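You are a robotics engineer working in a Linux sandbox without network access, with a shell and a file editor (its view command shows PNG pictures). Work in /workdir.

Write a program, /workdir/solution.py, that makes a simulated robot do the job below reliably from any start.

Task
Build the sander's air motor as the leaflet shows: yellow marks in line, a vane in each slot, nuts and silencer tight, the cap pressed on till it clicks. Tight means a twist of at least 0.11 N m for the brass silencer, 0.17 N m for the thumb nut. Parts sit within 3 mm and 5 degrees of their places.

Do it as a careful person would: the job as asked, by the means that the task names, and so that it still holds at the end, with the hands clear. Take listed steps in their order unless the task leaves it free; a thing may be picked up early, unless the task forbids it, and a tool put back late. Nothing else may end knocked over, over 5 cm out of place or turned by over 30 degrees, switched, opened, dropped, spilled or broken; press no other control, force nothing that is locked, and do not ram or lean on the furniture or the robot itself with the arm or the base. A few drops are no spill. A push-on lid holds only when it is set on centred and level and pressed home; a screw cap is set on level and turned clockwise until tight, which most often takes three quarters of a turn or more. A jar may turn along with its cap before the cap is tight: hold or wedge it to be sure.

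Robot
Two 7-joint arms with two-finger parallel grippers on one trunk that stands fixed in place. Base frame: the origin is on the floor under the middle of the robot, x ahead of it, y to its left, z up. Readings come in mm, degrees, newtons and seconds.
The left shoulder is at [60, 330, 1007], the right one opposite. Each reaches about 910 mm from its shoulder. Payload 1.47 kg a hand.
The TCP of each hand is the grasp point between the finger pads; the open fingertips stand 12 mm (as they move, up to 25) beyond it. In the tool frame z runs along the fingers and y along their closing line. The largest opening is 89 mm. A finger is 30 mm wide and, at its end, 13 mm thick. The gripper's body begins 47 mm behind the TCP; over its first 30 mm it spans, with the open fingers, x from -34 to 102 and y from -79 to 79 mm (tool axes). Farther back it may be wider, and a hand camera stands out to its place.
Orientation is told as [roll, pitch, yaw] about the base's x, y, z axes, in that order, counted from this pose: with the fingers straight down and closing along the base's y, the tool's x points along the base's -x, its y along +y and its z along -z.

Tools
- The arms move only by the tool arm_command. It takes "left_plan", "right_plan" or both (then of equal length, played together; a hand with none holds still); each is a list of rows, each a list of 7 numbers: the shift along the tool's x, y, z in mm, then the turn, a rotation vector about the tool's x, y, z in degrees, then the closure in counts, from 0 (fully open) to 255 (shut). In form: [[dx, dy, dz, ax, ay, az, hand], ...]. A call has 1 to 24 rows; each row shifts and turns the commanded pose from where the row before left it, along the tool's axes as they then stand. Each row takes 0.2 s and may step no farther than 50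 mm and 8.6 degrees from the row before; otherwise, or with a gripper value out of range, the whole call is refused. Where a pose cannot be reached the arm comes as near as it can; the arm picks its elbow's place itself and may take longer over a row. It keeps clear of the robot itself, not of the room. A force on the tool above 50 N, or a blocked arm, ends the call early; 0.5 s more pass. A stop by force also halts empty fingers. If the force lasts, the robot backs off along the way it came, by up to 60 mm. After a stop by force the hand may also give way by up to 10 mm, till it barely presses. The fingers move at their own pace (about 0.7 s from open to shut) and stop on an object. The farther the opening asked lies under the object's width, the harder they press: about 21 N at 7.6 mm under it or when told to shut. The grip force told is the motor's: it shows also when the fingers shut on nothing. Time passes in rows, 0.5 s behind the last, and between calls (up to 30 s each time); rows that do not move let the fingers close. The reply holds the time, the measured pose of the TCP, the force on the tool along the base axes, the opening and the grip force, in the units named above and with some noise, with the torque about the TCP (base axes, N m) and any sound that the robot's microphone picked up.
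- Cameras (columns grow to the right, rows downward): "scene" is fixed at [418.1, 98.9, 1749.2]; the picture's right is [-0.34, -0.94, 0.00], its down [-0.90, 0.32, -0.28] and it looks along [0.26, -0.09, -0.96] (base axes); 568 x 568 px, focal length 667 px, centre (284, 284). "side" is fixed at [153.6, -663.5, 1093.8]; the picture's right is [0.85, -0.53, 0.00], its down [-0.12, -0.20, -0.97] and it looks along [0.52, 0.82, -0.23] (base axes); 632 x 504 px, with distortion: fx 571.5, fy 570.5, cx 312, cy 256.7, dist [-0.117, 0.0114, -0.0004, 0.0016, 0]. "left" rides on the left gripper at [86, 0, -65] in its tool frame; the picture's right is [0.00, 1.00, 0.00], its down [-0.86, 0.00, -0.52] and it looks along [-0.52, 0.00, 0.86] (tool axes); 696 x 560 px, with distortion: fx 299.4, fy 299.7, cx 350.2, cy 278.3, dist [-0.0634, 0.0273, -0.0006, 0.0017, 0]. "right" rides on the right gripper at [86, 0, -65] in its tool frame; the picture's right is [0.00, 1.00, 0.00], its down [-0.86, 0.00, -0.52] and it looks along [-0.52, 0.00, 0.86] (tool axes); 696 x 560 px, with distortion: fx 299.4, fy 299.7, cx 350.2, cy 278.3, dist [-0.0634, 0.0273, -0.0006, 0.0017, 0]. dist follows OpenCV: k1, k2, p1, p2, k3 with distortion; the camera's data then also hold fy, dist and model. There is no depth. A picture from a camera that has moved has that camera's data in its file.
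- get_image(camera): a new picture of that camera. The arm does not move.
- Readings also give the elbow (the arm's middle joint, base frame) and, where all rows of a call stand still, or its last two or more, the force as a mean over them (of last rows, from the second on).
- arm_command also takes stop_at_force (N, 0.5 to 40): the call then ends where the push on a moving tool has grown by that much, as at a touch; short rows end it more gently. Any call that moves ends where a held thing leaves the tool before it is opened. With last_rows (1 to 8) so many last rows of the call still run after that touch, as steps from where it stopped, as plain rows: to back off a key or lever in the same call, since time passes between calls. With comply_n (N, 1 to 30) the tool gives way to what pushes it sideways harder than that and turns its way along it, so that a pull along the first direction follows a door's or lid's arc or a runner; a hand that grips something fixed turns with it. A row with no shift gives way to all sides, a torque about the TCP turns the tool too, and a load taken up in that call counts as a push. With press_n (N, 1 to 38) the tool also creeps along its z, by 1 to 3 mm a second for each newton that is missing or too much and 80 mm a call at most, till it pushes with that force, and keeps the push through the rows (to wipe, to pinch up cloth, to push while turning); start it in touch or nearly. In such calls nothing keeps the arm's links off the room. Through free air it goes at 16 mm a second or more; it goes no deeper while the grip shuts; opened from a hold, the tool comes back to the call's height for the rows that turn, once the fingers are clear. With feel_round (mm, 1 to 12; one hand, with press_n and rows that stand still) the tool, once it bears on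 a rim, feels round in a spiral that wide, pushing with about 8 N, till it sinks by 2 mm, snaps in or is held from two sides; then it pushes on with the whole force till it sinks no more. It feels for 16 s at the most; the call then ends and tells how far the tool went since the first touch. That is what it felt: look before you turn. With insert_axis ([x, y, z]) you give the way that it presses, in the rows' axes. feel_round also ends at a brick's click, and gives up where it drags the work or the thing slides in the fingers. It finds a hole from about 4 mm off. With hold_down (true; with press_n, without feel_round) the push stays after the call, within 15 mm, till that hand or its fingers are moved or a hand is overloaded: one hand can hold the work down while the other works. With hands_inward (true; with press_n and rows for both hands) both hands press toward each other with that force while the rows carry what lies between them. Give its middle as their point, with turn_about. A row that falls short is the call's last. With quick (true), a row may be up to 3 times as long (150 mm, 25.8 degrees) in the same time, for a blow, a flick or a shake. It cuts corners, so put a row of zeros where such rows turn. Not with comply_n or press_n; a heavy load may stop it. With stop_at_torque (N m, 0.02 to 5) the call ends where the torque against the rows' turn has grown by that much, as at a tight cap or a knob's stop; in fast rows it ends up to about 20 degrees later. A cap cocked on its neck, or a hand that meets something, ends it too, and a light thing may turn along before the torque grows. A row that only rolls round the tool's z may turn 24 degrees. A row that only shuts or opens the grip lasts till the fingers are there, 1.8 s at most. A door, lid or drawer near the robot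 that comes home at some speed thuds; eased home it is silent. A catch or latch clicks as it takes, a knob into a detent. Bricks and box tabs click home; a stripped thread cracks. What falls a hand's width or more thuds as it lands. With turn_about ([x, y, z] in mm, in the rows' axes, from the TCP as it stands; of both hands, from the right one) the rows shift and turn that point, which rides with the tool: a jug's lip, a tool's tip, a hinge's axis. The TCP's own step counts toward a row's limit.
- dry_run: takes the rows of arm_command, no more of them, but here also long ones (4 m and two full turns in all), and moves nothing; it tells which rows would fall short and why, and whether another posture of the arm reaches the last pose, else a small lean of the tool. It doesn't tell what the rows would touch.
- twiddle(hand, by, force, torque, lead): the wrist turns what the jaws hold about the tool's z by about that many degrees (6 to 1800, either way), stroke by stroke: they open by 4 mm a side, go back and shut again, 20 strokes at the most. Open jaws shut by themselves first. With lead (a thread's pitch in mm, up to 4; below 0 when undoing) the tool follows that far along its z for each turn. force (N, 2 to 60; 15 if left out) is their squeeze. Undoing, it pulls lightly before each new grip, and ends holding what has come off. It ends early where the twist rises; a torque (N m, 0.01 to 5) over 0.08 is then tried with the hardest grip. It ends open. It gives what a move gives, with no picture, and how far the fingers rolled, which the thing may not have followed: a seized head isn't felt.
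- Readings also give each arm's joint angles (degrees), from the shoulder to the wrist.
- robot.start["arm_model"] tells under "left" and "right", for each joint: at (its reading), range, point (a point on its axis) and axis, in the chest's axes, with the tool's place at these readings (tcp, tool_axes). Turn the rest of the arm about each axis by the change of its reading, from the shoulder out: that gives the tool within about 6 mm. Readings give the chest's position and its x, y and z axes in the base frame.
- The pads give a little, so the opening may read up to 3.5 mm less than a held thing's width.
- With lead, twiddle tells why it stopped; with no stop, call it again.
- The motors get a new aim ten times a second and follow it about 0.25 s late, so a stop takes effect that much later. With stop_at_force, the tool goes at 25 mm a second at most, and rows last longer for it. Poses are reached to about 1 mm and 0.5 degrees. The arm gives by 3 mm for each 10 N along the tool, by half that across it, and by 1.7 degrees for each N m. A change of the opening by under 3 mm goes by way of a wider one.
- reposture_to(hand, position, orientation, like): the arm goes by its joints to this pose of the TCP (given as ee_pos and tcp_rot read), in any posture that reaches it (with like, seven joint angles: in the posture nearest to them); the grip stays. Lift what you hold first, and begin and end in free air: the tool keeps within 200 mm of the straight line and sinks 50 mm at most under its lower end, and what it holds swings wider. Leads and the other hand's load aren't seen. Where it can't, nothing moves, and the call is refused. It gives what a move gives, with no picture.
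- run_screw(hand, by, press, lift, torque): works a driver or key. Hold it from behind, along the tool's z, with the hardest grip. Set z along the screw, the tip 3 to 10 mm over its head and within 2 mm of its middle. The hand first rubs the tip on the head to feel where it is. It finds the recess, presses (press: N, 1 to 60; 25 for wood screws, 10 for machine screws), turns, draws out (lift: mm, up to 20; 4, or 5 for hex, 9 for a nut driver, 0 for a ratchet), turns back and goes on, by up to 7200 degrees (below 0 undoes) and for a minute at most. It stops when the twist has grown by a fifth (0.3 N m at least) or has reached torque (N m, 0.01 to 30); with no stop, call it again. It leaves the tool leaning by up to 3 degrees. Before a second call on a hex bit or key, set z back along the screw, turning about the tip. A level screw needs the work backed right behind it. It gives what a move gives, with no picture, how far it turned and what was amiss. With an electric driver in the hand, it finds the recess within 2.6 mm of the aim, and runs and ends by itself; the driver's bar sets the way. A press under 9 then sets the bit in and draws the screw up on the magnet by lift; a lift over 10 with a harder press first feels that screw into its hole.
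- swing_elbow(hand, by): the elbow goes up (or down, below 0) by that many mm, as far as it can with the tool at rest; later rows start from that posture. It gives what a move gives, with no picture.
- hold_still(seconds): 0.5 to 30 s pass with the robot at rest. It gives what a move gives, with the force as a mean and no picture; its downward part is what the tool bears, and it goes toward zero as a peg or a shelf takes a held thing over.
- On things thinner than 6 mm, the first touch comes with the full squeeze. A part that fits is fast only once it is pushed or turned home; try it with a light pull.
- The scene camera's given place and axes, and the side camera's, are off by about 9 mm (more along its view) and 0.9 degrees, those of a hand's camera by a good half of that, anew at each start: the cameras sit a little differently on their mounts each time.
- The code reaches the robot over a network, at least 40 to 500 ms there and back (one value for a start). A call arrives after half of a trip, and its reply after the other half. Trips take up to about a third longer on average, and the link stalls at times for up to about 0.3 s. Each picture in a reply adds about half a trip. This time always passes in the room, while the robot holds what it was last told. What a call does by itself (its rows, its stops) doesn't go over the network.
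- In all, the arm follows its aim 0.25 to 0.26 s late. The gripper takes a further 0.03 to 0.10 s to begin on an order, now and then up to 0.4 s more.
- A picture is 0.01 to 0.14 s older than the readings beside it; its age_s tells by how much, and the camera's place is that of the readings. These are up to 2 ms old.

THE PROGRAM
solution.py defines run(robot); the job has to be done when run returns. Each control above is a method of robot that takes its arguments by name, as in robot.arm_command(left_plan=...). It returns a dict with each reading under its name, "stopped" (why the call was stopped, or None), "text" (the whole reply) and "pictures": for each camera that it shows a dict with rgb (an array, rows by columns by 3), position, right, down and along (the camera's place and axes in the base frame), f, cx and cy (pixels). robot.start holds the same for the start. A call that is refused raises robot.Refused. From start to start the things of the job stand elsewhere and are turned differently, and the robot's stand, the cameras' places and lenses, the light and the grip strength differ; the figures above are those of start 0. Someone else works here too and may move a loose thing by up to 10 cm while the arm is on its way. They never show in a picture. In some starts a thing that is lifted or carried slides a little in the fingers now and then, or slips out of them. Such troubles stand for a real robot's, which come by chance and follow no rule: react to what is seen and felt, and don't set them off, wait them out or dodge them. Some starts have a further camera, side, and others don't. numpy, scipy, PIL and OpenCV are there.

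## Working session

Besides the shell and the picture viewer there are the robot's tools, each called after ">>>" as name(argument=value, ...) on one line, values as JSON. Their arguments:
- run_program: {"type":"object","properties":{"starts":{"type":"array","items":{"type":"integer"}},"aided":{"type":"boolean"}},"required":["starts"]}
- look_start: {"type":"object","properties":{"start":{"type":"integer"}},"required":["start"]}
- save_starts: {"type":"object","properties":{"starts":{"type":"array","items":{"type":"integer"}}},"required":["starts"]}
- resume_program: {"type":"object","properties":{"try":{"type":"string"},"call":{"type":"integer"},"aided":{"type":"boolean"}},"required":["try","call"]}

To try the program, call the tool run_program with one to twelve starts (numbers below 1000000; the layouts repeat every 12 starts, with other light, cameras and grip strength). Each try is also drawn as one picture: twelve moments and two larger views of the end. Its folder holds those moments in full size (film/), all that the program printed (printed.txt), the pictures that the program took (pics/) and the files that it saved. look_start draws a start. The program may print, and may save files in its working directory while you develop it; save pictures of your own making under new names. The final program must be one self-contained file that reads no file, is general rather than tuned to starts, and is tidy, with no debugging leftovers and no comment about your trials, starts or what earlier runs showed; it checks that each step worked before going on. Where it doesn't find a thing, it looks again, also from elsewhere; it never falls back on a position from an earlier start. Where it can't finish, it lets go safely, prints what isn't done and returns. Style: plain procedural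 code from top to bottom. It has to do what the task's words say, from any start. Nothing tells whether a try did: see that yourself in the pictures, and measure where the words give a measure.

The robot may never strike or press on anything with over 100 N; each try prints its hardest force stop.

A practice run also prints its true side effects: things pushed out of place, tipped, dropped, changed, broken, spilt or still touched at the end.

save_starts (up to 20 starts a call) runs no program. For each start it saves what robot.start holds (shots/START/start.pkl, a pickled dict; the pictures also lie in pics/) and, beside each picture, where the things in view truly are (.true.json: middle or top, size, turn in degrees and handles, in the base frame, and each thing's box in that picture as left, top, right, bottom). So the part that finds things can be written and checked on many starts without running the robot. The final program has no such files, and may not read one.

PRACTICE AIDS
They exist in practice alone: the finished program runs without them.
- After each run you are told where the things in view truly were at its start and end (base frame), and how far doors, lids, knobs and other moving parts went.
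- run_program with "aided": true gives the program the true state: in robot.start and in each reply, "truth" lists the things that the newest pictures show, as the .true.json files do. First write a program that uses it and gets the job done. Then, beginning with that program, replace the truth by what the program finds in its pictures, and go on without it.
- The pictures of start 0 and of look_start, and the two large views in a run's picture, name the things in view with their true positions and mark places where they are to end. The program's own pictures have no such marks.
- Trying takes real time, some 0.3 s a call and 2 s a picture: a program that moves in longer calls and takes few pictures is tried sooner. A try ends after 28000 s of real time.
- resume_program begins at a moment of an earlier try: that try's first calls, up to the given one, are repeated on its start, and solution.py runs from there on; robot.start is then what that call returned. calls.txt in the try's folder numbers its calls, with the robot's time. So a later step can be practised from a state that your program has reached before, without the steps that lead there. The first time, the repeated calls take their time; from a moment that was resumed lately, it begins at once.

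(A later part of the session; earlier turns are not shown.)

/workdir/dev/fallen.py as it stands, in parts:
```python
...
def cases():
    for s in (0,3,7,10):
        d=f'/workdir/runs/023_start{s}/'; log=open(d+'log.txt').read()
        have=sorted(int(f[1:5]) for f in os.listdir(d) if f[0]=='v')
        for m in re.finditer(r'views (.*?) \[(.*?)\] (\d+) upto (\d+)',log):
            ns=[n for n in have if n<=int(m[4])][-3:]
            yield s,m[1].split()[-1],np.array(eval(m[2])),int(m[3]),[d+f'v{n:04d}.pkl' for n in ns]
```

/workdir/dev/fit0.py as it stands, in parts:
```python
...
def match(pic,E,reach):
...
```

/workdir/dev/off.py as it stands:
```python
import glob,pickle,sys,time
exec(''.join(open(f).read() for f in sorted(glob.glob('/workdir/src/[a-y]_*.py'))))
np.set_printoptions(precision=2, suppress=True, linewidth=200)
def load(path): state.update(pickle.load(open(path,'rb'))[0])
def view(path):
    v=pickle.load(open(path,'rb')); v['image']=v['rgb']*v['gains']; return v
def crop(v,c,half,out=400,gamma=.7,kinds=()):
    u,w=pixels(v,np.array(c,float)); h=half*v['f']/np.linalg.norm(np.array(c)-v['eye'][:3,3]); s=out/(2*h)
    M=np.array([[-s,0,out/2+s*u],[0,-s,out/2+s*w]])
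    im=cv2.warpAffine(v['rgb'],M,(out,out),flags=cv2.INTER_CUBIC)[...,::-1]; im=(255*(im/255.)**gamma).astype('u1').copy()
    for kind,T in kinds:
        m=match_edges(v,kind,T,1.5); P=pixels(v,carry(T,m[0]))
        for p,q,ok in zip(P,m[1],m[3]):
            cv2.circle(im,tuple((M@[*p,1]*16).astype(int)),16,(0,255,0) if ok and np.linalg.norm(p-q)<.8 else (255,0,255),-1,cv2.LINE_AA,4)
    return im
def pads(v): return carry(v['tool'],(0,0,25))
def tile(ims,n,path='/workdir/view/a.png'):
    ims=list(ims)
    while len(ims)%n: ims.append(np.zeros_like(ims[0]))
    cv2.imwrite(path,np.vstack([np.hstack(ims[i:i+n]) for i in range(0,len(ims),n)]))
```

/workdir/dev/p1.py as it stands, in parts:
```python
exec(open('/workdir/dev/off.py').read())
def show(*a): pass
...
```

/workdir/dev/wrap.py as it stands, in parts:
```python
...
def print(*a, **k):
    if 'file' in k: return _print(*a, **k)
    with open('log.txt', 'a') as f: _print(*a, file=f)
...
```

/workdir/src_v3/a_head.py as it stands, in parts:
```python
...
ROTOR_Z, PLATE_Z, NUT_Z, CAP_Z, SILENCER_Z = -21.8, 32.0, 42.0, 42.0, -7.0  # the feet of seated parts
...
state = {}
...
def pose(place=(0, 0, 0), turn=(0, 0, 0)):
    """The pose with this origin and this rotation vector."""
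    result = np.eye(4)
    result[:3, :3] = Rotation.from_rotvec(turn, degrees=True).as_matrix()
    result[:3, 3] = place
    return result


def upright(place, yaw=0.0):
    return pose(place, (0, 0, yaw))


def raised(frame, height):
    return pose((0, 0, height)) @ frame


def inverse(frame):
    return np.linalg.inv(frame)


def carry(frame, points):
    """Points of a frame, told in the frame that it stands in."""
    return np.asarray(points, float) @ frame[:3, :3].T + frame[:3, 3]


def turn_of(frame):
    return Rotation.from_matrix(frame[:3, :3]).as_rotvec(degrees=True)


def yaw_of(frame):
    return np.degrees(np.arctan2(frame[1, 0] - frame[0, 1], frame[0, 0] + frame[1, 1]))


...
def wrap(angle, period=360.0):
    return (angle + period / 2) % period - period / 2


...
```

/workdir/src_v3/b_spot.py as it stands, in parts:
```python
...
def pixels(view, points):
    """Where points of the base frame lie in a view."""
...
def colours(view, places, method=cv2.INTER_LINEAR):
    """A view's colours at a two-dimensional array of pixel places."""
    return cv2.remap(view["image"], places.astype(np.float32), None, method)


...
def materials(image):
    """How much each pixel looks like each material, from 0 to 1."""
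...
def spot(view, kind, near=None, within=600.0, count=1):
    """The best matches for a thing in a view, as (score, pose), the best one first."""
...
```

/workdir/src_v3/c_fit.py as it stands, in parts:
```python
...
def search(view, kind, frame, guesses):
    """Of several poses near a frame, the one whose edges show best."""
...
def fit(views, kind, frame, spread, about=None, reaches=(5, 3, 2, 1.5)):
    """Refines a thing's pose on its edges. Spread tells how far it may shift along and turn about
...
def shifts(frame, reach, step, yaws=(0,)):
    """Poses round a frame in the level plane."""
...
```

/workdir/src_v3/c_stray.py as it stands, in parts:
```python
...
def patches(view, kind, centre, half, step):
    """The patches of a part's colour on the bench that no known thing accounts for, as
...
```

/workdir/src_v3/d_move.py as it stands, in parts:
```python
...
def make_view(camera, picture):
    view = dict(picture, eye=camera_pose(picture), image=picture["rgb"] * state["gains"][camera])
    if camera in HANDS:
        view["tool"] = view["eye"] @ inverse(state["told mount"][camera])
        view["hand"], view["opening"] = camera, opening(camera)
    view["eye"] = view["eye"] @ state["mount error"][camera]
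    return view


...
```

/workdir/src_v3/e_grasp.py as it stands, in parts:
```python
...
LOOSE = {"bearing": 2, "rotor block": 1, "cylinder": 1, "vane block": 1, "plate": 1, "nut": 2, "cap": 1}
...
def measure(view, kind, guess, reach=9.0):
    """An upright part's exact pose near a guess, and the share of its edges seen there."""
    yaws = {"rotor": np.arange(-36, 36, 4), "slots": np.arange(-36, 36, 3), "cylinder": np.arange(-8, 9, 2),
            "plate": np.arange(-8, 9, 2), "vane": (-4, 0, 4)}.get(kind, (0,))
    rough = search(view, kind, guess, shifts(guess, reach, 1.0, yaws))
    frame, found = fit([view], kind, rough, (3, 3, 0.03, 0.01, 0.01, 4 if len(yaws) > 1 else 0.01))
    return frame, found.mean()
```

View /workdir/view/a.png

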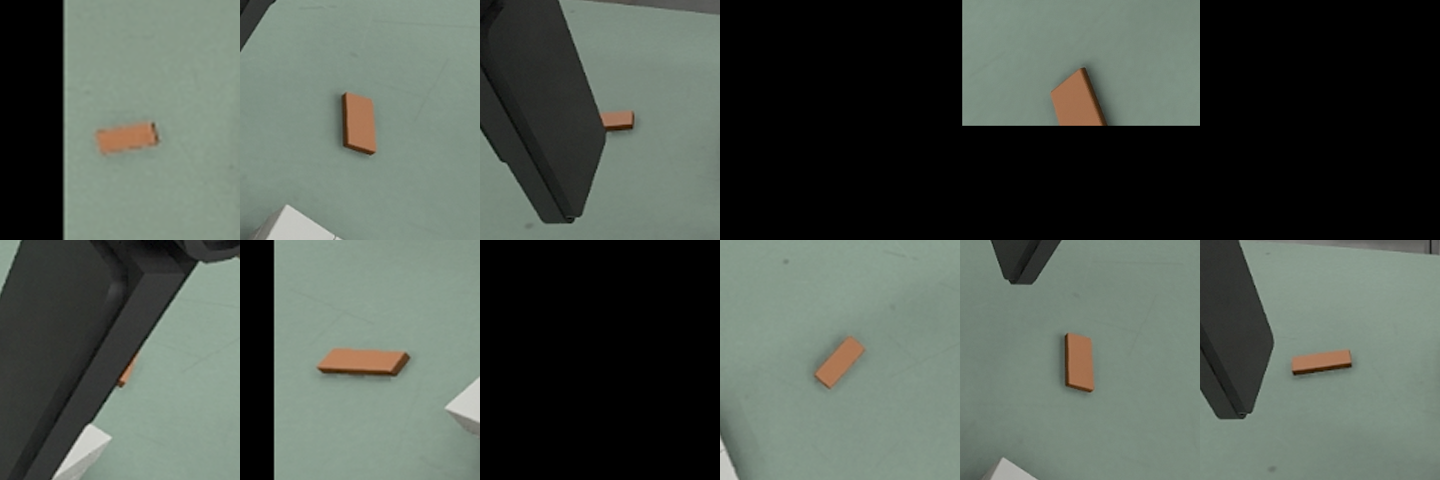

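```bash
cd /workdir && export OMP_NUM_THREADS=1 && cat > dev/q.py <<'E'
exec(open('/workdir/dev/off.py').read())
d='/workdir/runs/024_start14/'
load(d+'state_4.pkl')
print(state['mount error']['scene'])
for n in [94,155]:
    v=view(d+f'v{n:04d}.pkl')
    state['things']=view(d+f'v{n+2:04d}.pkl')['things']
    f,grid=patches(v,'vane',(700,0),(320,560),1.5)
    print(n,[(p.round(),int(m.sum()*2.25)) for p,m in f])
    for c in [(609,-410,742),(702,-315,754),(596,-235,779)]:
        col=colours(v,pixels(v,np.array([[c]],float))); print(col,{k:float(x[0,0].round(2)) for k,x in materials(col).items() if x[0,0]>0})
v=view(d+'v0094.pkl')
print({k:x[:3,3].round() for k,x in state['things'].items()})
cv2.imwrite('/workdir/view/a.png',v['rgb'][...,::-1])
E
python3 dev/q.py; grep -n "" runs/024_start14/trace.txt | sed -n '60,72p' | cut -c1-220
```

```text
[[ 1.   -0.    0.   -2.81]
 [ 0.    1.   -0.   -7.37]
 [ 0.    0.    1.    1.99]
 [ 0.    0.    0.    1.  ]]
94 [(array([ 709., -290.,  740.]), 31), (array([ 690., -306.,  740.]), 65), (array([ 726., -332.,  740.]), 22), (array([ 618., -407.,  740.]), 402)]
[[[108.26 123.73 109.62]]] {'mat': 1.0}
[[[162.31  58.96  55.43]]] {'red': 1.0, 'reddish': 1.0}
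[[[176.16 173.22 166.97]]] {'grey': 1.0, 'steel': 1.0, 'white': 1.0}
155 [(array([ 685., -302.,  740.]), 45), (array([ 682., -324.,  740.]), 20), (array([ 696., -336.,  740.]), 18), (array([ 609., -410.,  740.]), 423)]
[[[169.24  97.32  60.29]]] {'red': 0.0, 'reddish': 1.0, 'brown': 1.0, 'brass': 0.83}
[[[174.94  54.59  50.53]]] {'red': 1.0, 'reddish': 1.0}
[[[159.16  92.48  56.74]]] {'reddish': 1.0, 'brown': 1.0, 'brass': 0.91}
{'housing': array([680.,  59., 778.]), 'rotor block': array([784., 162., 740.]), 'silencer': array([790., 128., 765.]), 'vane block': array([ 596., -234.,  740.]), 'vane 1': array([ 596., -157.,  748.]), 'vane 2': array([ 596., -195.,  748.]), 'vane 3': array([ 596., -234.,  748.]), 'vane 4': array([ 596., -272.,  748.]), 'bearing 1': array([680.,  59., 768.]), 'rotor': array([680.,  59., 756.]), 'cylinder': array([680.,  59., 778.]), 'bearing 2': array([541., 218., 740.]), 'plate': array([ 704., -140.,  740.]), 'nut 1': array([805.,  -9., 740.]), 'nut 2': array([ 751., -232.,  740.]), 'cap': array([ 707., -309.,  740.])}
60:85 183.6 arm_com r 12  [592.8, -306.5, 835.9] [-0.2, 6.0, -178.5] F [0.7, 0.3, 0.3] T [0.0, -0.01, 0.01] w 34.0 0.0 J [0, 18, 2, 119, -1, 37, 2] 
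61:87 185.2 arm_com r 2  [587.0, -309.6, 819.6] [-0.2, 6.0, -176.2] F [0.3, 0.2, 0.3] T [-0.01, 0.01, 0.0] w 17.8 0.1 J [0, 19, 3, 121, -1, 34, -1] 
62:88 187.3 arm_com r 7 {'stop_at_force': 6} [585.6, -310.6, 794.3] [-0.2, 6.0, -176.2] F [0.6, -0.4, 0.1] T [0.02, -0.01, -0.03] w 17.8 0.1 J [0, 22, 2, 121, -1, 31, -1] 
63:89 188.7 arm_com r 1  [585.9, -310.8, 794.6] [-0.2, 6.0, -176.2] F [0.1, 0.3, -0.3] T [-0.01, -0.01, 0.02] w 3.7 25.3 J [0, 22, 2, 121, -1, 31, -1] 
64:90 190.0 arm_com r 3  [585.4, -310.4, 824.1] [-0.2, 6.0, -176.2] F [-0.7, -0.1, -0.1] T [0.0, -0.01, 0.03] w 3.7 24.7 J [-1, 18, 3, 121, -1, 35, -1] 
65:91 192.7 arm_com r 16  [615.7, -162.4, 909.6] [-0.2, 5.4, -157.4] F [0.5, 3.2, -1.1] T [-0.26, -0.06, 0.01] w 0.0 22.8 J [8, 20, 10, 102, -3, 53, -4] stopped in row 10 (right hand): the held thing left the tool; the c
66:92 193.6 arm_com r 1  [617.2, -168.5, 909.7] [0.0, 5.5, -158.0] F [-0.4, 1.0, -0.2] T [0.0, -0.01, -0.02] w 0.0 22.7 J [8, 20, 10, 102, -4, 52, -4] 
67:93 196.7 arm_com r 12  [398.6, -470.8, 1000.6] [0.1, 0.2, -119.9] F [0.3, 0.4, -0.1] T [-0.01, 0.0, 0.01] w 0.0 22.9 J [-11, -22, -10, 132, -4, 69, -79] 
68:95 203.1 arm_com r 14  [709.5, -291.6, 824.6] [-0.1, 0.2, -46.5] F [-0.3, 0.9, 0.0] T [0.0, -0.02, 0.01] w 89.1 0.0 J [1, 44, 3, 77, -3, 59, -129] 
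69:97 208.6 arm_com r 22  [709.2, -290.3, 823.9] [0.1, 0.1, -166.4] F [0.1, 0.1, 0.2] T [0.0, -0.04, -0.01] w 89.1 0.1 J [15, 45, -17, 77, 14, 60, -17] 
70:99 214.1 arm_com r 22  [709.8, -291.0, 824.4] [-0.1, 0.1, 73.6] F [0.7, -0.1, -0.3] T [-0.01, 0.02, -0.02] w 89.1 0.1 J [27, 50, -36, 76, 30, 64, 94] 
71:101 217.9 arm_com r 8  [724.9, -331.5, 824.9] [-0.1, 0.1, 69.9] F [1.7, -0.4, -0.5] T [-0.02, 0.0, -0.03] w 89.1 0.1 J [22, 53, -37, 70, 32, 66, 95] 
72:103 223.5 arm_com r 22  [725.7, -332.4, 824.5] [0.2, 0.1, -170.3] F [-0.1, -0.2, 0.4] T [-0.02, -0.04, 0.02] w 89.1 0.0 J [11, 49, -17, 71, 14, 62, -17] 
```

View /workdir/view/a.png

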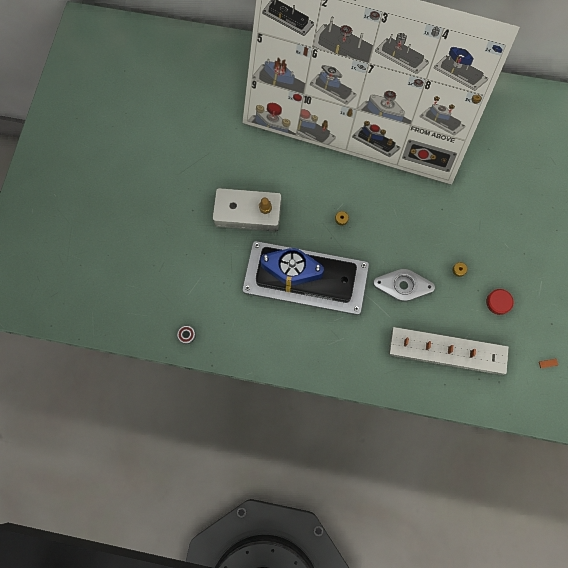

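```bash
cd /workdir && for s in 0 7 11; do echo "start $s"; python3 - <<E
import re
last={}
out=[]
for l in open('runs/024_start$s/trace.txt'):
    m=re.match(r'(\d+) \S+ (\w+) (\w) .*J \[(.*?)\]',l)
    J=[int(x) for x in m[4].split(',')]; h=m[3]
    if h not in last or abs(J[2]-last[h][2])>14:
        out.append(f"{m[1]}{h}{J[:3]}"); last[h]=J
print(' '.join(out).replace(', ',','))
E
done; grep -h " seen " runs/024_*/log.txt | awk '{for(i=1;i<=NF;i++) if($i=="seen") print $(i+3), $(i+1), $1}' | sort -n | tail -12 | tr '\n' ';'; echo; grep -h " seen " runs/024_*/log.txt | awk '{for(i=1;i<=NF;i++) if($i=="seen") print $(i+1), $(i+3), $1}' | sort -n | head -14 | tr '\n' ';'
```

```text
start 0
1l[3,-23,-22] 2r[22,-27,-38] 4r[40,57,-17] 8r[25,45,9] 12r[15,56,31] 14r[19,59,16] 17r[-18,-21,-4] 18l[29,43,-3] 22l[8,36,21] 26l[-5,49,44] 28l[18,65,28] 31l[-33,-21,10] 33l[-16,23,25] 51l[9,58,4] 57l[-6,39,32] 81l[-33,-21,9] 82r[-2,18,16] 141r[37,60,-3] 152r[24,52,13] 157r[37,60,-4] 176r[8,-24,-27] 177l[-9,24,27] 195l[-28,-21,5] 196r[16,59,-11] 226r[8,-24,-26] 237l[-2,50,36] 243l[24,52,3] 253l[16,56,21] 255l[33,56,-13] 261l[13,-25,-31] 277l[30,49,-11] 283l[31,63,-28] 287l[69,57,-47]
start 7
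1l[4,-23,-23] 2r[34,-32,-46] 4r[44,60,-27] 8r[32,46,-4] 12r[21,56,20] 17r[-7,-21,-14] 18l[29,45,-4] 22l[9,38,20] 26l[-2,50,41] 28l[18,65,26] 31l[-31,-21,8] 61l[-17,44,41] 69l[-10,60,24] 85l[-26,-21,4] 86r[7,20,4] 163r[41,61,-13] 192r[20,-26,-36] 199l[12,50,20] 211l[-22,-21,0] 212r[22,64,-17] 229r[24,-28,-39] 231r[24,74,-22] 233r[24,-28,-40] 235r[21,69,-20] 239r[26,73,-42] 247r[78,73,-69] 253r[122,25,-149] 267r[176,-62,-117] 273r[131,-37,-135] 279r[70,-54,-67] 282r[122,-74,-93] 286r[130,-48,-117] 291r[131,-38,-136] 294r[176,-63,-116] 300r[129,-38,-134] 306r[70,-56,-66] 309r[122,-75,-93] 313r[128,-51,-115] 315r[126,-34,-130] 322r[176,-63,-115] 324r[0,-17,0] 346l[5,47,23] 352l[27,55,-1] 361l[19,56,17] 367l[-19,-21,-3] 384r[4,-23,-24] 385l[14,49,16] 395l[52,48,-23] 404l[31,-31,-44] 405r[25,52,0] 429r[16,-25,-33]
start 11
1l[3,-23,-22] 2r[34,-32,-46] 4r[46,53,-26] 8r[32,41,-2] 12r[18,50,22] 14r[24,58,7] 17r[-7,-22,-13] 18l[29,41,-2] 22l[8,35,22] 26l[-4,48,45] 28l[17,64,28] 31l[-34,-22,11] 33l[-8,31,29] 68l[0,44,14] 82r[9,19,9] 143r[38,61,-6] 160r[27,28,-26] 162r[41,33,-42] 177r[117,-19,-112] 179r[69,16,-64] 187r[89,-54,-108] 193r[72,-74,-59] 196r[109,-85,-82] 211r[2,-17,-2] 236r[8,-23,-26] 255l[-18,-21,-4] 256r[11,58,-11] 286r[15,-25,-32] 287l[14,43,11] 325r[37,57,-14] 333r[19,-26,-36] 353l[-17,-21,-5] 354r[32,53,-12] 382r[29,-30,-43]
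6.5 0.97 vane;6.7 1.00 vane;7.3 0.87 nut;7.5 0.89 cap;7.9 0.58 silencer;7.9 1.00 vane;7.9 1.00 vane;8.6 1.00 vane;9.7 0.89 cap;9.9 1.00 vane;9.9 1.00 vane;12.7 0.00 cap;
0.00 12.7 cap;0.50 4.3 plate;0.54 4.2 nut;0.58 7.9 silencer;0.60 1.8 cylinder;0.60 5.2 silencer;0.63 3.5 plate;0.63 3.8 nut;0.67 5.3 plate;0.68 1.7 silencer;0.68 3.3 silencer;0.70 1.9 plate;0.70 2.7 silencer;0.70 5.7 nut;
```

```bash
cd /workdir && sed -n '152,166p;184,190p' runs/024_start7/log.txt | cut -c1-170; echo; sed -n '148,163p;174,192p' runs/024_start9/log.txt | cut -c1-170
```

```text
  felt [1.79 0.82 5.29] [-0.2  0.   0.8]
  TRUE 223 nut 1 [-2.6 -0.6  0.6] tool [-1.9 -0.8 -1.8] tilt 0 w 24.8
  nut seated 0.76 [ 0.5   0.43 -0.  ] [-0.  0.  0.]
SAVED 12 call 226 sim 389.4 real 592
== nut 2
  nut 2 seen 0.75 off 5.6 [ 895.76 -127.73  739.9 ] [-0.  0. -0.]
nut 2: the nut could not be gripped; trying again
  survey rotor block [843.   126.17 739.89] [ 0.   0.  -5.3]
  survey vane block [ 605.75 -155.25  739.89] [0.  0.  2.1]
  survey nut 2 [ 893.19 -122.81  739.89] [0. 0. 0.]
  survey cap [ 718.25 -239.25  739.89] [0. 0. 0.]
  nut 2 seen 0.70 off 5.7 [ 895.9  -127.86  739.9 ] [-0.  0. -0.]
nut 2: the nut could not be gripped; trying again
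  survey rotor block [843.   126.17 739.89] [ 0.   0.  -5.2]
  survey vane block [ 605.75 -155.25  739.89] [0. 0. 2.]
  examined nut 2 tilt 0 middle [ 895.36 -128.11  750.57] [ 895.36 -128.11  739.57] [  -0.     0.  -158.9]
  nut 2 seen 0.77 off 0.8 [ 896.1  -127.81  739.57] [  -0.     0.  -158.9]
  grasp nut 2 right w 24.4 cost 54 lean 45 droop 0.28 roll 195 -> lean 45 droop 0.19 roll 267 tilt 0 at [ 620. -340.  740.]
  down [ 0.4  -0.58  0.67] [-0.1  1.2  0.8] [28.1, 81.5, -30.5, 44.3, 40.9, 15.9, -6.8]
  set down [ 0.26 -0.7   0.37] [ 0.  -0.2  0. ] [77.2, 73.6, -66.9, 118.9, 44.7, 25.4, 55.7]
  TRUE 250 nut 2 [-0.6  2.   0. ] tool [-1.4 -0.5 -1.5] tilt 0 w 24.9
  survey rotor block [843.   126.17 739.89] [ 0.   0.  -5.2]

== nut 2
  nut 2 seen 0.83 off 1.7 [766.66  -4.65 740.1 ] [0. 0. 0.]
  grasp nut 2 left w 24.4 cost 14 lean 20 droop 0.68 roll 174 -> lean 20 droop 0.51 roll 168 tilt 0 at [681. 105. 824.]
  touched on the way down 11.969975729210205 [-0.1  0.3  1.4]
nut 2: the nut could not be gripped; trying again
  survey rotor block [864.5  150.43 740.1 ] [  0.    0.  -23.2]
  survey vane block [ 558.08 -195.96  740.1 ] [ 0.   0.  -4.5]
  survey nut 2 [768.33  -5.   740.1 ] [0. 0. 0.]
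  survey cap [ 747.2 -320.1  740.1] [0. 0. 0.]
  nut 2 seen 0.87 off 1.7 [766.7  -4.6 740.1] [0. 0. 0.]
  grasp nut 2 left w 24.4 cost 14 lean 20 droop 0.68 roll 174 -> lean 20 droop 0.51 roll 168 tilt 0 at [681. 105. 824.]
  down [-0.07  1.27 -1.03] [-0.6  0.6  0.1] [19.7, 66.1, 9.9, 53.6, -9.2, 41.1, -2.1]
  TRUE 226 nut 2 [-1.6  0.8 -0.1] tool [-1.7  0.1 -0.5] tilt 1 w 24.6
  lower (0, 0) True F [ 0.7  0.1 -0.1] [ 0.29 -0.85  5.89] [ 0.1 -0.   0.3]
   | left joints allow a turn about the tool's z of: [190.0, -220.0] | the left tool went since the first touch: [1.5, -0.7, -1.3] | stopped in row 3 (left hand): it sank
  felt [ 1.47 -1.55  4.8 ] [-0.2  0.1 -0.3]
SAVED 15 call 263 sim 639.3 real 991
== cap
  cap seen 0.00 off 12.7 [ 756.2 -311.1  740.1] [0. 0. 0.]
cap: the cap could not be gripped; trying again
  survey rotor block [864.5  150.43 740.1 ] [  0.    0.  -23.2]
  survey vane block [ 558.08 -195.96  740.1 ] [ 0.   0.  -4.5]
  survey cap [ 805.25 -261.75  740.1 ] [0. 0. 0.]
  cap seen 0.88 off 2.6 [ 803.73 -259.69  740.1 ] [ 0. -0.  0.]
  grasp cap right w 44.8 cost 12 lean 15 droop 0.73 roll 152 -> lean 15 droop 0.78 roll 150 tilt 0 at [681.  60. 821.]
  down [-0.68  0.88 -0.5 ] [0.1 0.  0.5] [11.2, 62.5, -13.1, 58.6, 24.0, 48.0, -38.0]
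  TRUE 276 cap [-0.5  0.1  0.6] tool [-0.1 -0.5 -0.6] tilt 1 w 44.3
  lower (0, 0) False F [ 0.3 -1.   2.7] [-0.26  0.45  0.4 ] [ 0.1 -0.3 -0.2]
  TRUE 279 cap [-0.1  0.2  0.7] tool [ 0.3 -0.2 -0.7] tilt 1 w 44.3
  cap seated 0.91 [ 0.05  0.65 -0.  ] [ 0. -0.  0.]
  touch left 0.8978942047326655 [-0.2  0.6  1. ]
  pressed 0.69789420473262 [-8.1  4.1 14.8] snap
SAVED 16 call 287 sim 693.4 real 1067
== silencer
  silencer seen 0.60 off 5.2 [846.06 117.73 765.1 ] [  0.    0.  -23.2]
```

```bash
cd /workdir && sed -n '128,134p;147,152p' runs/024_start1/log.txt | cut -c1-170; grep -n "left the tool" -B3 -A1 runs/024_start1/trace.txt | cut -c1-260; echo; grep -v "score" runs/024_start11/log.txt | sed -n '/== vane 5/,/== end plate/p' | grep -v survey | cut -c1-150; grep -E "^(213|214|215|216) " runs/024_start9/trace.txt | cut -c1-260
```

```text
SAVED 10 call 181 sim 368.4 real 486
== upper bearing
  bearing 2 seen 1.00 off 2.8 [538.53 157.81 739.9 ] [-0.  0.  0.]
  grasp bearing 2 left w 32.0 cost 4 lean 0 droop 0.58 roll 95 -> lean 0 droop 0.91 roll 98 tilt 0 at [680.  60. 823.]
  down [-0.13  0.19  0.37] [ 0.5 -0.1 -0.2] [19.4, 24.8, 0.4, 120.1, 0.0, 34.8, -85.3]
upper bearing: the bearing slipped in the fingers; trying again
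  survey rotor block [812.55 199.64 739.9 ] [ 0.   0.  32.7]
  examined bearing 2 tilt 0 middle [536.97 158.07 744.85] [536.97 158.07 739.85] [ 0.  -0.  21.3]
  bearing 2 seen 1.00 off 1.0 [535.99 158.39 739.85] [ 0.  -0.  21.3]
  grasp bearing 2 left w 32.0 cost 4 lean 0 droop 0.57 roll 296 -> lean 0 droop 0.91 roll 293 tilt 0 at [680.  60. 823.]
  down [0.21 1.31 0.21] [ 0.5 -0.7  0.6] [42.0, 26.5, -22.7, 120.2, 17.4, 36.1, 103.7]
  TRUE 206 bearing 2 [ 0.3  0.2 -0.3] tool [0.2 0.3 0.3] tilt 0 w 31.4
  lower (0, 0) False F [-0.6  0.1 -1.1] [0.25 1.13 6.15] [-0.   0.2 -0. ]
131-186 390.5 arm_com l 6 {'stop_at_force': 6} [538.4, 158.0, 769.1] [-0.3, 0.2, 74.9] F [0.5, -0.1, -0.2] T [0.04, 0.0, 0.02] w 46.3 0.1 J [19, 25, 0, 120, 0, 35, -85] 
132-187 392.0 arm_com l 1  [538.4, 158.1, 769.4] [-0.3, 0.2, 74.9] F [0.6, -0.1, 0.5] T [-0.01, -0.02, -0.02] w 31.9 28.0 J [19, 25, 0, 120, 0, 35, -85] 
133-188 393.4 arm_com l 3  [538.2, 157.1, 799.6] [0.2, -0.1, 74.9] F [-0.6, 0.2, -0.5] T [0.0, -0.01, 0.01] w 31.9 27.7 J [20, 21, 0, 119, 0, 40, -85] 
134:189 396.0 arm_com l 12  [596.3, 115.0, 891.3] [0.3, -0.1, 74.7] F [0.2, -1.5, -1.0] T [0.13, 0.05, -0.02] w 0.0 22.8 J [20, 24, 2, 97, -1, 59, -83] stopped in row 9 (left hand): the held thing left the tool; the comman
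135-190 397.1 arm_com l 1  [595.5, 117.9, 892.9] [0.2, -0.2, 74.9] F [0.3, -0.1, -1.0] T [0.0, 0.01, 0.0] w 0.0 23.2 J [20, 24, 2, 97, -1, 59, -83] 

== vane 5
  vane 5 seen 1.00 off 4.8 [ 604.64 -281.42  747.95] [ 0. -0.  9.]
  grasp vane 5 right w 3.6 cost 9 lean 6 droop 0.53 roll 176 -> lean 6 droop 0.86 roll 164 tilt 0 at [670.  50. 793.]
  down [-0.16  0.93 -1.07] [0.6 0.6 0.3] [10.0, 23.5, -5.1, 119.2, 4.8, 31.6, -7.5]
vane 5: the vane slipped in the fingers; trying again
  examined vane 5 tilt 90 middle [ 609.35 -291.68  761.64] [ 596.92 -282.25  761.64] [83.  41.2 41.2]
  grasp vane 5 right w 31.2 cost 209 lean 0 droop 0.66 roll 311 -> lean 0 droop 0.48 roll 180 tilt 90 at [ 501. -311.  742.]
  down [-0.25  0.08 -1.21] [-0.9  0.1  0.7] [42.3, 38.6, -43.0, 107.2, 34.7, 48.4, 108.5]
  set down [-0.36  0.75  0.29] [0.1 0.6 0.7] [39.0, 19.4, -32.9, 134.4, 20.3, 30.8, -14.4]
  TRUE 172 vane 5 [-0.5 -0.6  0.3] tool [-0.5  0.6 -0.3] tilt 90 w 30.9
  examined vane 5 tilt 90 middle [ 500.29 -295.4   741.64] [ 499.17 -279.84  741.64] [90.   3.2  3.2]
  grasp vane 5 right w 11.8 cost 49 lean 55 droop 0.57 roll 295 -> lean 35 droop 0.21 roll 274 tilt 180 at [ 500. -280.  771.]
  down [-0.51 -0.52 -0.22] [ 0.1 -0.1  0.7] [76.0, 49.1, -50.5, 119.4, -16.1, 53.0, 127.2]
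  set down [-0.33  0.37  1.06] [ 0.3 -0.4  1.1] [91.7, -54.2, -110.9, 142.9, -44.8, 21.2, 127.2]
  TRUE 190 vane 5 [-0.4 -0.3  0.1] tool [ 0.3  0.3 -0.3] tilt 0 w 12.1
  examined vane 5 tilt 0 middle [ 499.9  -280.6   755.53] [ 499.9  -280.6   739.93] [  0.    0.  155.6]
  vane 5 seen 1.00 off 0.2 [ 500.11 -280.56  739.93] [  0.   0. 156.]
  grasp vane 5 right w 3.6 cost 8 lean 6 droop 0.41 roll 213 -> lean 6 droop 0.86 roll 164 tilt 0 at [670.  50. 793.]
  down [ 0.41  0.16 -0.64] [ 0.1  0.3 -0.2] [107.6, -62.8, -95.1, 134.3, -79.4, 67.1, 83.6]
  fell short 0 None [-17.44   6.16 -43.79] [-0.47 -0.    4.5 ] [175.1, -73.7, -92.0, 61.2, -76.1, 90.2, 13.9]
  fell short 1 None [-17.19   5.89 -44.77] [-0.48 -0.    4.6 ] [175.2, -73.6, -92.0, 61.0, -76.0, 90.3, 14.0]
  TRUE 213 vane 5 [-1.5 -1.5  0.7] tool [-2.1 -0.1 -0.9] tilt 0 w 3.6
  TRUE 214 vane 5 [-1.6 -1.5  1.5] tool [-2.  -0.1 -1.7] tilt 0 w 3.6
  rotor 0.98 for 227.5 [ -0.14   0.91 -21.8 ] [   0.     0.  -132.4]
  lower (0, 0) False F [ 0.   0.  -0.1] [-1.54  0.41  1.35] [ 0.1  0.1 -0.2]
  swung [ 0.5  0.3 -0.4]
  TRUE 218 vane 5 [-1.6 -0.2  0.6] tool [-1.3  0.9 -0.7] tilt 0 w 3.6
  slots 1.0 [ 12.  84. 156. 228. 300.] [1.   1.   0.79 1.   1.  ]
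SAVED 9 call 221 sim 439.1 real 641
== end plate
214 426.2 arm_com l 2  [764.9, -3.8, 796.6] [0.0, 20.1, 150.1] F [-0.2, 0.9, 1.2] T [-0.04, -0.03, -0.01] w 38.5 0.0 J [19, 64, 11, 55, -11, 43, -1] 
215 427.9 arm_com l 6 {'stop_at_force': 6} [764.6, -4.0, 785.9] [0.1, 20.0, 150.2] F [-0.1, 0.3, 1.4] T [0.02, 0.04, -0.01] w 38.5 0.0 J [19, 65, 11, 54, -11, 42, -1] stopped in row 5 (left hand): the force on the tool changed by as much
216 429.4 arm_com l 3  [764.5, -3.8, 816.0] [0.0, 20.1, 150.2] F [-0.4, -0.1, -0.3] T [-0.01, -0.02, -0.02] w 38.5 0.2 J [19, 62, 11, 55, -10, 44, -1] 
```

```bash
cd /workdir && export OMP_NUM_THREADS=1 && cat > dev/q.py <<'E'
exec(open('/workdir/dev/off.py').read())
import os
show=lambda *a:None
for d in sorted(glob.glob('/workdir/runs/024_*')):
    load(d+'/state_1.pkl')
    vs=[view(p) for p in sorted(glob.glob(d+'/v00[0-3]*.pkl'))]
    sc=[v for v in vs if 'tool' not in v]
    v0=sc[0]; H=state['housing']['left']
    guess=raised(spot(v0,'housing')[0][1],38)
    out=[]
    for mode in (0,1,2):
        if mode==0: found=pose((*(guess[:2,3]-H[:2,3]),0))@H
        else:
            rough=search(v0,'housing',guess,shifts(guess,4,1.,(-2,-1,0,1,2)))
            found,seen=fit([v0],'housing',rough,(15,15,25,.3,.3,2) if mode==1 else (15,15,25,1,1,2),reaches=(4,3,2,1.5,1.5))
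        v=dict(sc[1],eye=H@inverse(found)@v0['eye'])
        errs=[]
        for kind,nm in (('bearing','ball bearing'),('cylinder','motor cylinder'),('plate','end plate'),('nut','thumb nut'),('cap','dust cap'),('vane block','vane block')):
            for s,f in spot(v,kind,count=LOOSE[kind]):
                ts=[t for t in v['truth'] if t['name']==nm]
                if ts: errs.append(min(np.linalg.norm(np.array(t['centre'][:2])-f[:2,3]) for t in ts))
        out.append(f"{np.mean(errs):.1f}/{max(errs):.1f}")
    print(os.path.basename(d),out,round(seen.mean(),2),(found[:3,3]-H[:3,3]).round(1),turn_of(found).round(1))
E
python3 dev/q.py
```

```text
024_start0 ['4.9/8.4', '1.9/4.3', '1.8/4.0'] 1.0 [  3.3  12.6 -10.6] [ 0.4 -0.1  1. ]
024_start1 ['2.1/2.7', '2.0/3.4', '1.9/4.0'] 0.99 [  1.5 -16.4   7.3] [-0.4 -0.1 -0.4]
024_start11 ['3.2/6.0', '2.0/4.0', '1.9/3.7'] 0.97 [-11.4   1.8  -0.9] [ 0.4 -0.4 -0.6]
024_start14 ['5.9/7.8', '1.5/4.6', '1.4/4.6'] 0.98 [  0.9  -3.3 -15. ] [-0.3 -0.2  0.3]
024_start17 ['6.1/10.5', '1.6/3.2', '1.6/3.2'] 0.99 [  8.    4.1 -13.3] [ 0.2 -0.4  0.9]
024_start2 ['4.3/7.1', '1.1/2.0', '1.2/2.5'] 1.0 [  9.9   5.6 -13.2] [ 0.3 -0.3 -0.4]
024_start4 ['1.8/3.6', '1.2/4.2', '1.2/4.2'] 0.99 [7.9 8.8 6.4] [ 0.2 -0.2 -0.2]
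024_start7 ['3.9/5.8', '1.7/2.9', '1.7/3.0'] 0.94 [ 10.6  13.2 -10.3] [ 0.6 -0.6  0.3]
024_start9 ['2.5/3.6', '1.5/2.9', '1.4/2.1'] 0.98 [-10.8  11.8  10.5] [ 0.3 -0.1  0.2]
```

```bash
cd /workdir && export OMP_NUM_THREADS=1 && cat > dev/vr.py <<'E'
import pickle,glob,sys,numpy as np,re
for d in sys.argv[1:]:
    calls=[int(m[1]) for m in re.finditer(r'SAVED (?:5|6|7|8|9|10|11|13|18) call (\d+)',open(d+'/log.txt').read())]
    vs={int(p[-8:-4]):p for p in glob.glob(d+'/v*.pkl')}
    line=[]
    for c in calls:
        t=pickle.load(open(vs[max(k for k in vs if k<=c)],'rb'))['truth']
        ro=[x for x in t if 'slotted' in x['name']]
        if not ro: continue
        c0=np.array(ro[0]['centre']); o=[]
        for x in t:
            if x['name']=='rotor vane':
                e=np.array(x['centre'])-c0
                if np.hypot(*e[:2])<25: o.append((np.degrees(np.arctan2(e[1],e[0]))%360,np.hypot(*e[:2]),x['tilt']))
        o.sort(key=lambda a:(170-a[0])%360)
        if o: line.append(' '.join(f"{r:.1f}"+(f"t{t}" if t else '') for a,r,t in o))
    print(d[5:],' | '.join(line))
E
python3 dev/vr.py runs/024_*; python3 - <<'E'
import json,glob
f=sorted(glob.glob('/workdir/shots/0/*true.json')+glob.glob('/workdir/shots/0/pics/*true.json'))
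print(f)
t=json.load(open(f[0])); print(json.dumps(t)[:1500])
E
ls start0 start0/pics runs/024_start0 | grep -v "^v0\|^state" | tr '\n' ' '
```

```text
024_start0 13.0t1 | 13.9t1 15.0t1 | 13.9 15.0t1 15.3t1 | 13.6t1 15.0t1 16.5t1 17.2t1 | 13.9t1 15.0t1 14.3t1 17.0t1 17.0t1 | 13.9t1 15.0t1 14.3t1 17.0t1 17.0t1 | 13.9t1 15.0t1 14.3t1 17.0t1 17.0t1 | 13.9t1 15.0t1 14.3t1 17.0t1 17.0t1 | 13.9t1 15.0t1 14.3t1 17.0t1 17.0t1
024_start1 13.9t1 | 13.9t1 15.0t1 | 14.3t1 15.0t1 15.5t1 | 13.4t1 16.1t1 16.5t1 15.8t1 | 13.0t1 14.1t1 15.3t1 18.4t1 15.6t1 | 13.0t1 14.1t1 15.3t1 18.4t1 15.6t1 | 13.4t1 15.1t1 16.5t1 17.5t1 14.9t1 | 13.4t1 15.1t1 16.5t1 17.5t1 14.9t1 | 13.4t1 15.1t1 16.5t1 17.5t1 14.9t1
024_start11 13.9 | 13.9t1 14.1t1 | 13.4 16.1t1 15.5t1 | 14.3t1 15.1t1 16.5t1 17.5 | 14.3t1 15.1t1 15.3t1 17.5t1 15.6t1 | 14.3t1 15.1t1 15.3t1 17.5t1 15.6t1 | 15.2t1 16.0t1 14.3t1 16.1t1 15.6t1 | 15.2t1 16.0t1 14.3t1 16.1t1 15.6t1 | 15.2t1 16.0t1 14.3t1 16.1t1 15.6t1
024_start14 
024_start17 13.9t1 | 13.9 16.0t1 | 14.3t1 15.0t1 14.6t1 | 14.9t1 16.0t1 15.8t1 14.4t1 | 15.7t1 16.0t1 16.5t1 16.1t1 16.3t1 | 15.7t1 16.0t1 16.5t1 16.1t1 16.3t1 | 15.2t1 16.0t1 16.5t1 16.1t1 16.3t1 | 15.2t1 16.0t1 16.5t1 16.1t1 16.3t1 | 15.2t1 16.0t1 16.5t1 16.1t1 16.3t1
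024_start2 14.3t1 | 13.9t1 14.1t1 | 14.3t1 15.1t1 15.5t1 | 14.3t1 15.1t1 15.5t1 16.1t1 | 13.9t1 15.0t1 15.3t1 17.0t1 15.6t1 | 13.9t1 15.0t1 15.3t1 17.0t1 15.6t1 | 14.3t1 16.0t1 15.5t1 16.1t1 14.9t1 | 14.3t1 16.0t1 15.5t1 16.1t1 14.9t1 | 14.3t1 16.0t1 15.5t1 16.1t1 14.9t1
024_start4 13.9t1 | 14.3 16.0t1 | 14.3t1 15.0t1 16.5t1 | 13.9t1 15.0t1 15.3t1 18.4 | 13.9t1 14.0t1 16.3t1 17.5t1 16.4t1 | 13.9t1 14.0t1 15.3t1 17.5t1 16.4t1 | 14.3t1 15.0t1 16.5t1 16.6t1 15.6t1 | 14.3t1 15.0t1 16.5t1 16.6t1 15.6t1 | 14.3t1 15.0t1 16.5t1 16.6t1 15.6t1
024_start7 13.9t1 | 13.4 16.1t1 | 14.3t1 15.0t1 16.5t1 | 13.9t1 14.0t1 15.3t1 18.4t1 | 13.9t1 14.0t1 15.5t1 17.5t1 16.4t1 | 13.9t1 14.0t1 15.5t1 17.5t1 16.4t1 | 14.3t1 15.0t1 15.5t1 16.6t1 15.6t1 | 14.3t1 15.0t1 15.5t1 16.6t1 15.6t1 | 14.3t1 15.0t1 15.5t1 16.6t1 15.6t1
024_start9 12.6 | 13.0t1 14.1t1 | 13.9t1 14.0t1 15.5t1 | 13.9t1 15.0t1 15.3t1 16.1t1 | 14.3t1 14.0t1 16.3t1 17.5t1 15.6t1 | 14.3t1 14.0t1 16.3t1 17.5t1 15.6t1 | 15.2t1 14.0t1 15.3t1 17.0t1 16.3t1 | 15.2t1 14.0t1 15.3t1 17.0t1 16.3t1 | 15.2t1 14.0t1 15.3t1 17.0t1 16.3t1
['/workdir/shots/0/pics/000_left.true.json', '/workdir/shots/0/pics/000_right.true.json', '/workdir/shots/0/pics/000_scene.true.json', '/workdir/shots/0/pics/000_side.true.json']
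{"time_s": 0.0, "things": [{"name": "ball bearing", "centre": [556.0, 184.0, 745.0], "size": [32.0, 32.0, 10.0], "yaw": -111.0, "tilt": 0, "foot_top_z": [740.0, 750.0], "box": [343, 273, 366, 296]}, {"name": "ball bearing", "centre": [570.0, 269.0, 745.0], "size": [32.0, 32.0, 10.0], "yaw": -127.0, "tilt": 0, "foot_top_z": [740.0, 750.0], "box": [403, 282, 426, 303]}, {"name": "slotted rotor", "centre": [847.0, 190.0, 784.0], "size": [40.0, 40.0, 68.0], "yaw": -95.0, "tilt": 0, "foot_top_z": [750.0, 818.0], "box": [346, 420, 369, 453]}, {"name": "motor cylinder", "centre": [684.0, 273.0, 756.0], "size": [110.0, 59.0, 32.0], "yaw": -123.0, "tilt": 0, "foot_top_z": [740.0, 772.0], "box": [380, 333, 441, 380]}, {"name": "rotor vane", "centre": [545.0, -54.0, 764.0], "size": [12.0, 4.0, 31.0], "yaw": 12.0, "tilt": 0, "foot_top_z": [748.0, 779.0], "box": [167, 280, 182, 296]}, {"name": "rotor vane", "centre": [553.0, -91.0, 764.0], "size": [12.0, 4.0, 31.0], "yaw": 12.0, "tilt": 0, "foot_top_z": [748.0, 779.0], "box": [142, 285, 157, 300]}, {"name": "rotor vane", "centre": [561.0, -128.0, 764.0], "size": [12.0, 4.0, 31.0], "yaw": 12.0, "tilt": 0, "foot_top_z": [748.0, 779.0], "box": [118, 290, 134, 305]}, {"name": "rotor vane", "centre": [569.0, -165.0, 764.0], "size": [12.0, 4.0, 31.0], "yaw": 12.0, "tilt": 0, "foot_top_z": [748.0, 779.0], "box": [94, 294, 111, 310]}, {"name": "rotor vane", "centre": [577.0, -203.0, 764.0], "size": [12.0, 4.0, 31.0], "yaw": 12.0, "tilt": 0, "foot
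runs/024_start0: calls.txt film film.png log.txt pics printed.txt solution.py trace.txt  start0: pics  start0/pics: 000_left.json 000_left.png 000_right.json 000_right.png 000_scene.json 000_scene.png 000_side.json 000_side.png 
```

View /workdir/runs/024_start0/film.png

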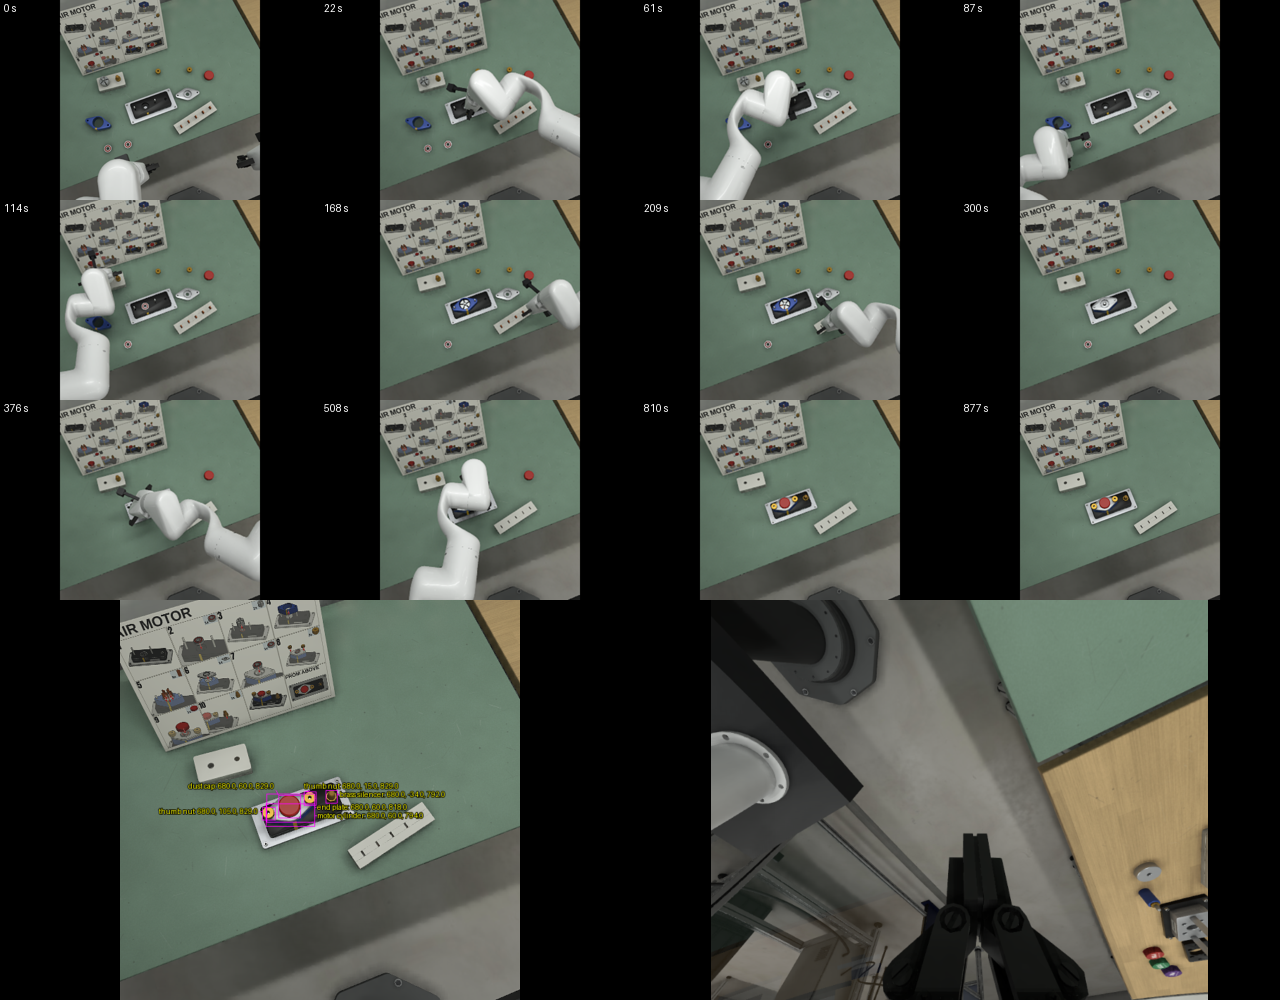

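```bash
cd /workdir && export OMP_NUM_THREADS=1 && cat > dev/vr2.py <<'E'
exec(open('/workdir/dev/off.py').read())
import re,os
def radii(v):
    H=v['housing'][v['hand']]
    rot,share=measure(v,'slots',H@upright((0,0,ROTOR_Z),156),1.5)
    out=[]
    yaw=yaw_of(inverse(H)@rot); yaw=156+wrap(yaw-156,72)
    for k in range(5):
        a=yaw-72*k
        rs=np.arange(4,29,.1); F=upright(np.r_[rot[:2,3],H[2,3]+31.3],yaw_of(H)+a)
        pts=np.array([[carry(F,(r,y,0)) for r in rs] for y in (-.6,0,.6)])
        c=colours(v,pixels(v,pts),cv2.INTER_CUBIC).mean(0); s=c[:,0]-c[:,2]
        top=np.percentile(s,80)
        if top<35: continue
        on=np.flatnonzero(s>.62*top)
        out.append((a%360,rs[on[0]],rs[on[-1]]))
    return out,rot
if __name__=='__main__':
  ims=[]
  for d in sys.argv[1:]:
    calls=[int(m[1]) for m in re.finditer(r'SAVED (?:5|6|7|8|9) call (\d+)',open(d+'/log.txt').read())]
    line=[]
    for c in calls:
        v=view(d+f'/v{c:04d}.pkl'); state['bench']=v['bench']
        o,rot=radii(v); line.append(' '.join(f"{(a+b)/2:.1f}" for _,a,b in o))
    if calls: print(os.path.basename(d),' | '.join(line),'  widths',[round(b-a,1) for _,a,b in o]); ims.append(crop(v,carry(rot,(0,0,53)),30,300))
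  tile(ims[:4],4)
E
python3 dev/vr2.py runs/024_*
```

```text
024_start0 16.0 | 16.0 14.7 | 16.1 14.7 15.5 | 16.1 14.9 16.2 16.5 | 16.0 15.5 15.1 16.3 16.0   widths [np.float64(6.5), np.float64(11.4), np.float64(11.4), np.float64(11.5), np.float64(11.2)]
024_start1 15.5 | 15.7 14.9 | 15.8 14.9 15.7 | 15.7 15.3 15.8 16.0 | 15.6 14.7 15.6 17.2 15.2   widths [np.float64(6.9), np.float64(11.2), np.float64(11.4), np.float64(11.5), np.float64(11.3)]
024_start11 15.8 | 15.9 14.2 | 15.7 15.3 15.3 | 15.8 14.4 15.8 17.6 | 16.2 15.1 15.2 16.8 15.3   widths [np.float64(7.8), np.float64(11.4), np.float64(11.5), np.float64(11.6), np.float64(11.2)]
024_start17 16.1 | 16.0 15.0 | 16.4 14.5 14.7 | 16.5 16.1 15.8 15.0 | 16.8 15.7 16.1 16.3 15.8   widths [np.float64(7.6), np.float64(11.4), np.float64(11.6), np.float64(11.6), np.float64(11.2)]
024_start2 15.7 | 15.9 14.7 | 15.9 14.5 15.4 | 16.2 14.7 15.2 16.3 | 16.2 15.2 15.5 16.2 15.1   widths [np.float64(7.0), np.float64(11.0), np.float64(11.5), np.float64(11.3), np.float64(11.1)]
024_start4 16.1 | 15.8 14.9 | 16.2 14.8 15.9 | 15.9 14.9 15.6 18.2 | 16.0 14.7 15.8 17.0 15.6   widths [np.float64(6.7), np.float64(10.9), np.float64(11.3), np.float64(11.3), np.float64(11.0)]
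024_start7 15.5 | 15.5 15.3 | 15.4 14.5 15.9 | 15.5 14.7 15.5 17.4 | 15.7 14.7 15.7 16.6 15.4   widths [np.float64(7.3), np.float64(11.3), np.float64(11.5), np.float64(11.3), np.float64(11.1)]
024_start9 15.5 | 15.8 14.3 | 16.0 14.7 15.0 | 15.8 15.2 15.3 15.9 | 15.8 14.5 15.9 16.9 15.0   widths [np.float64(7.2), np.float64(11.2), np.float64(11.5), np.float64(11.4), np.float64(11.1)]
```

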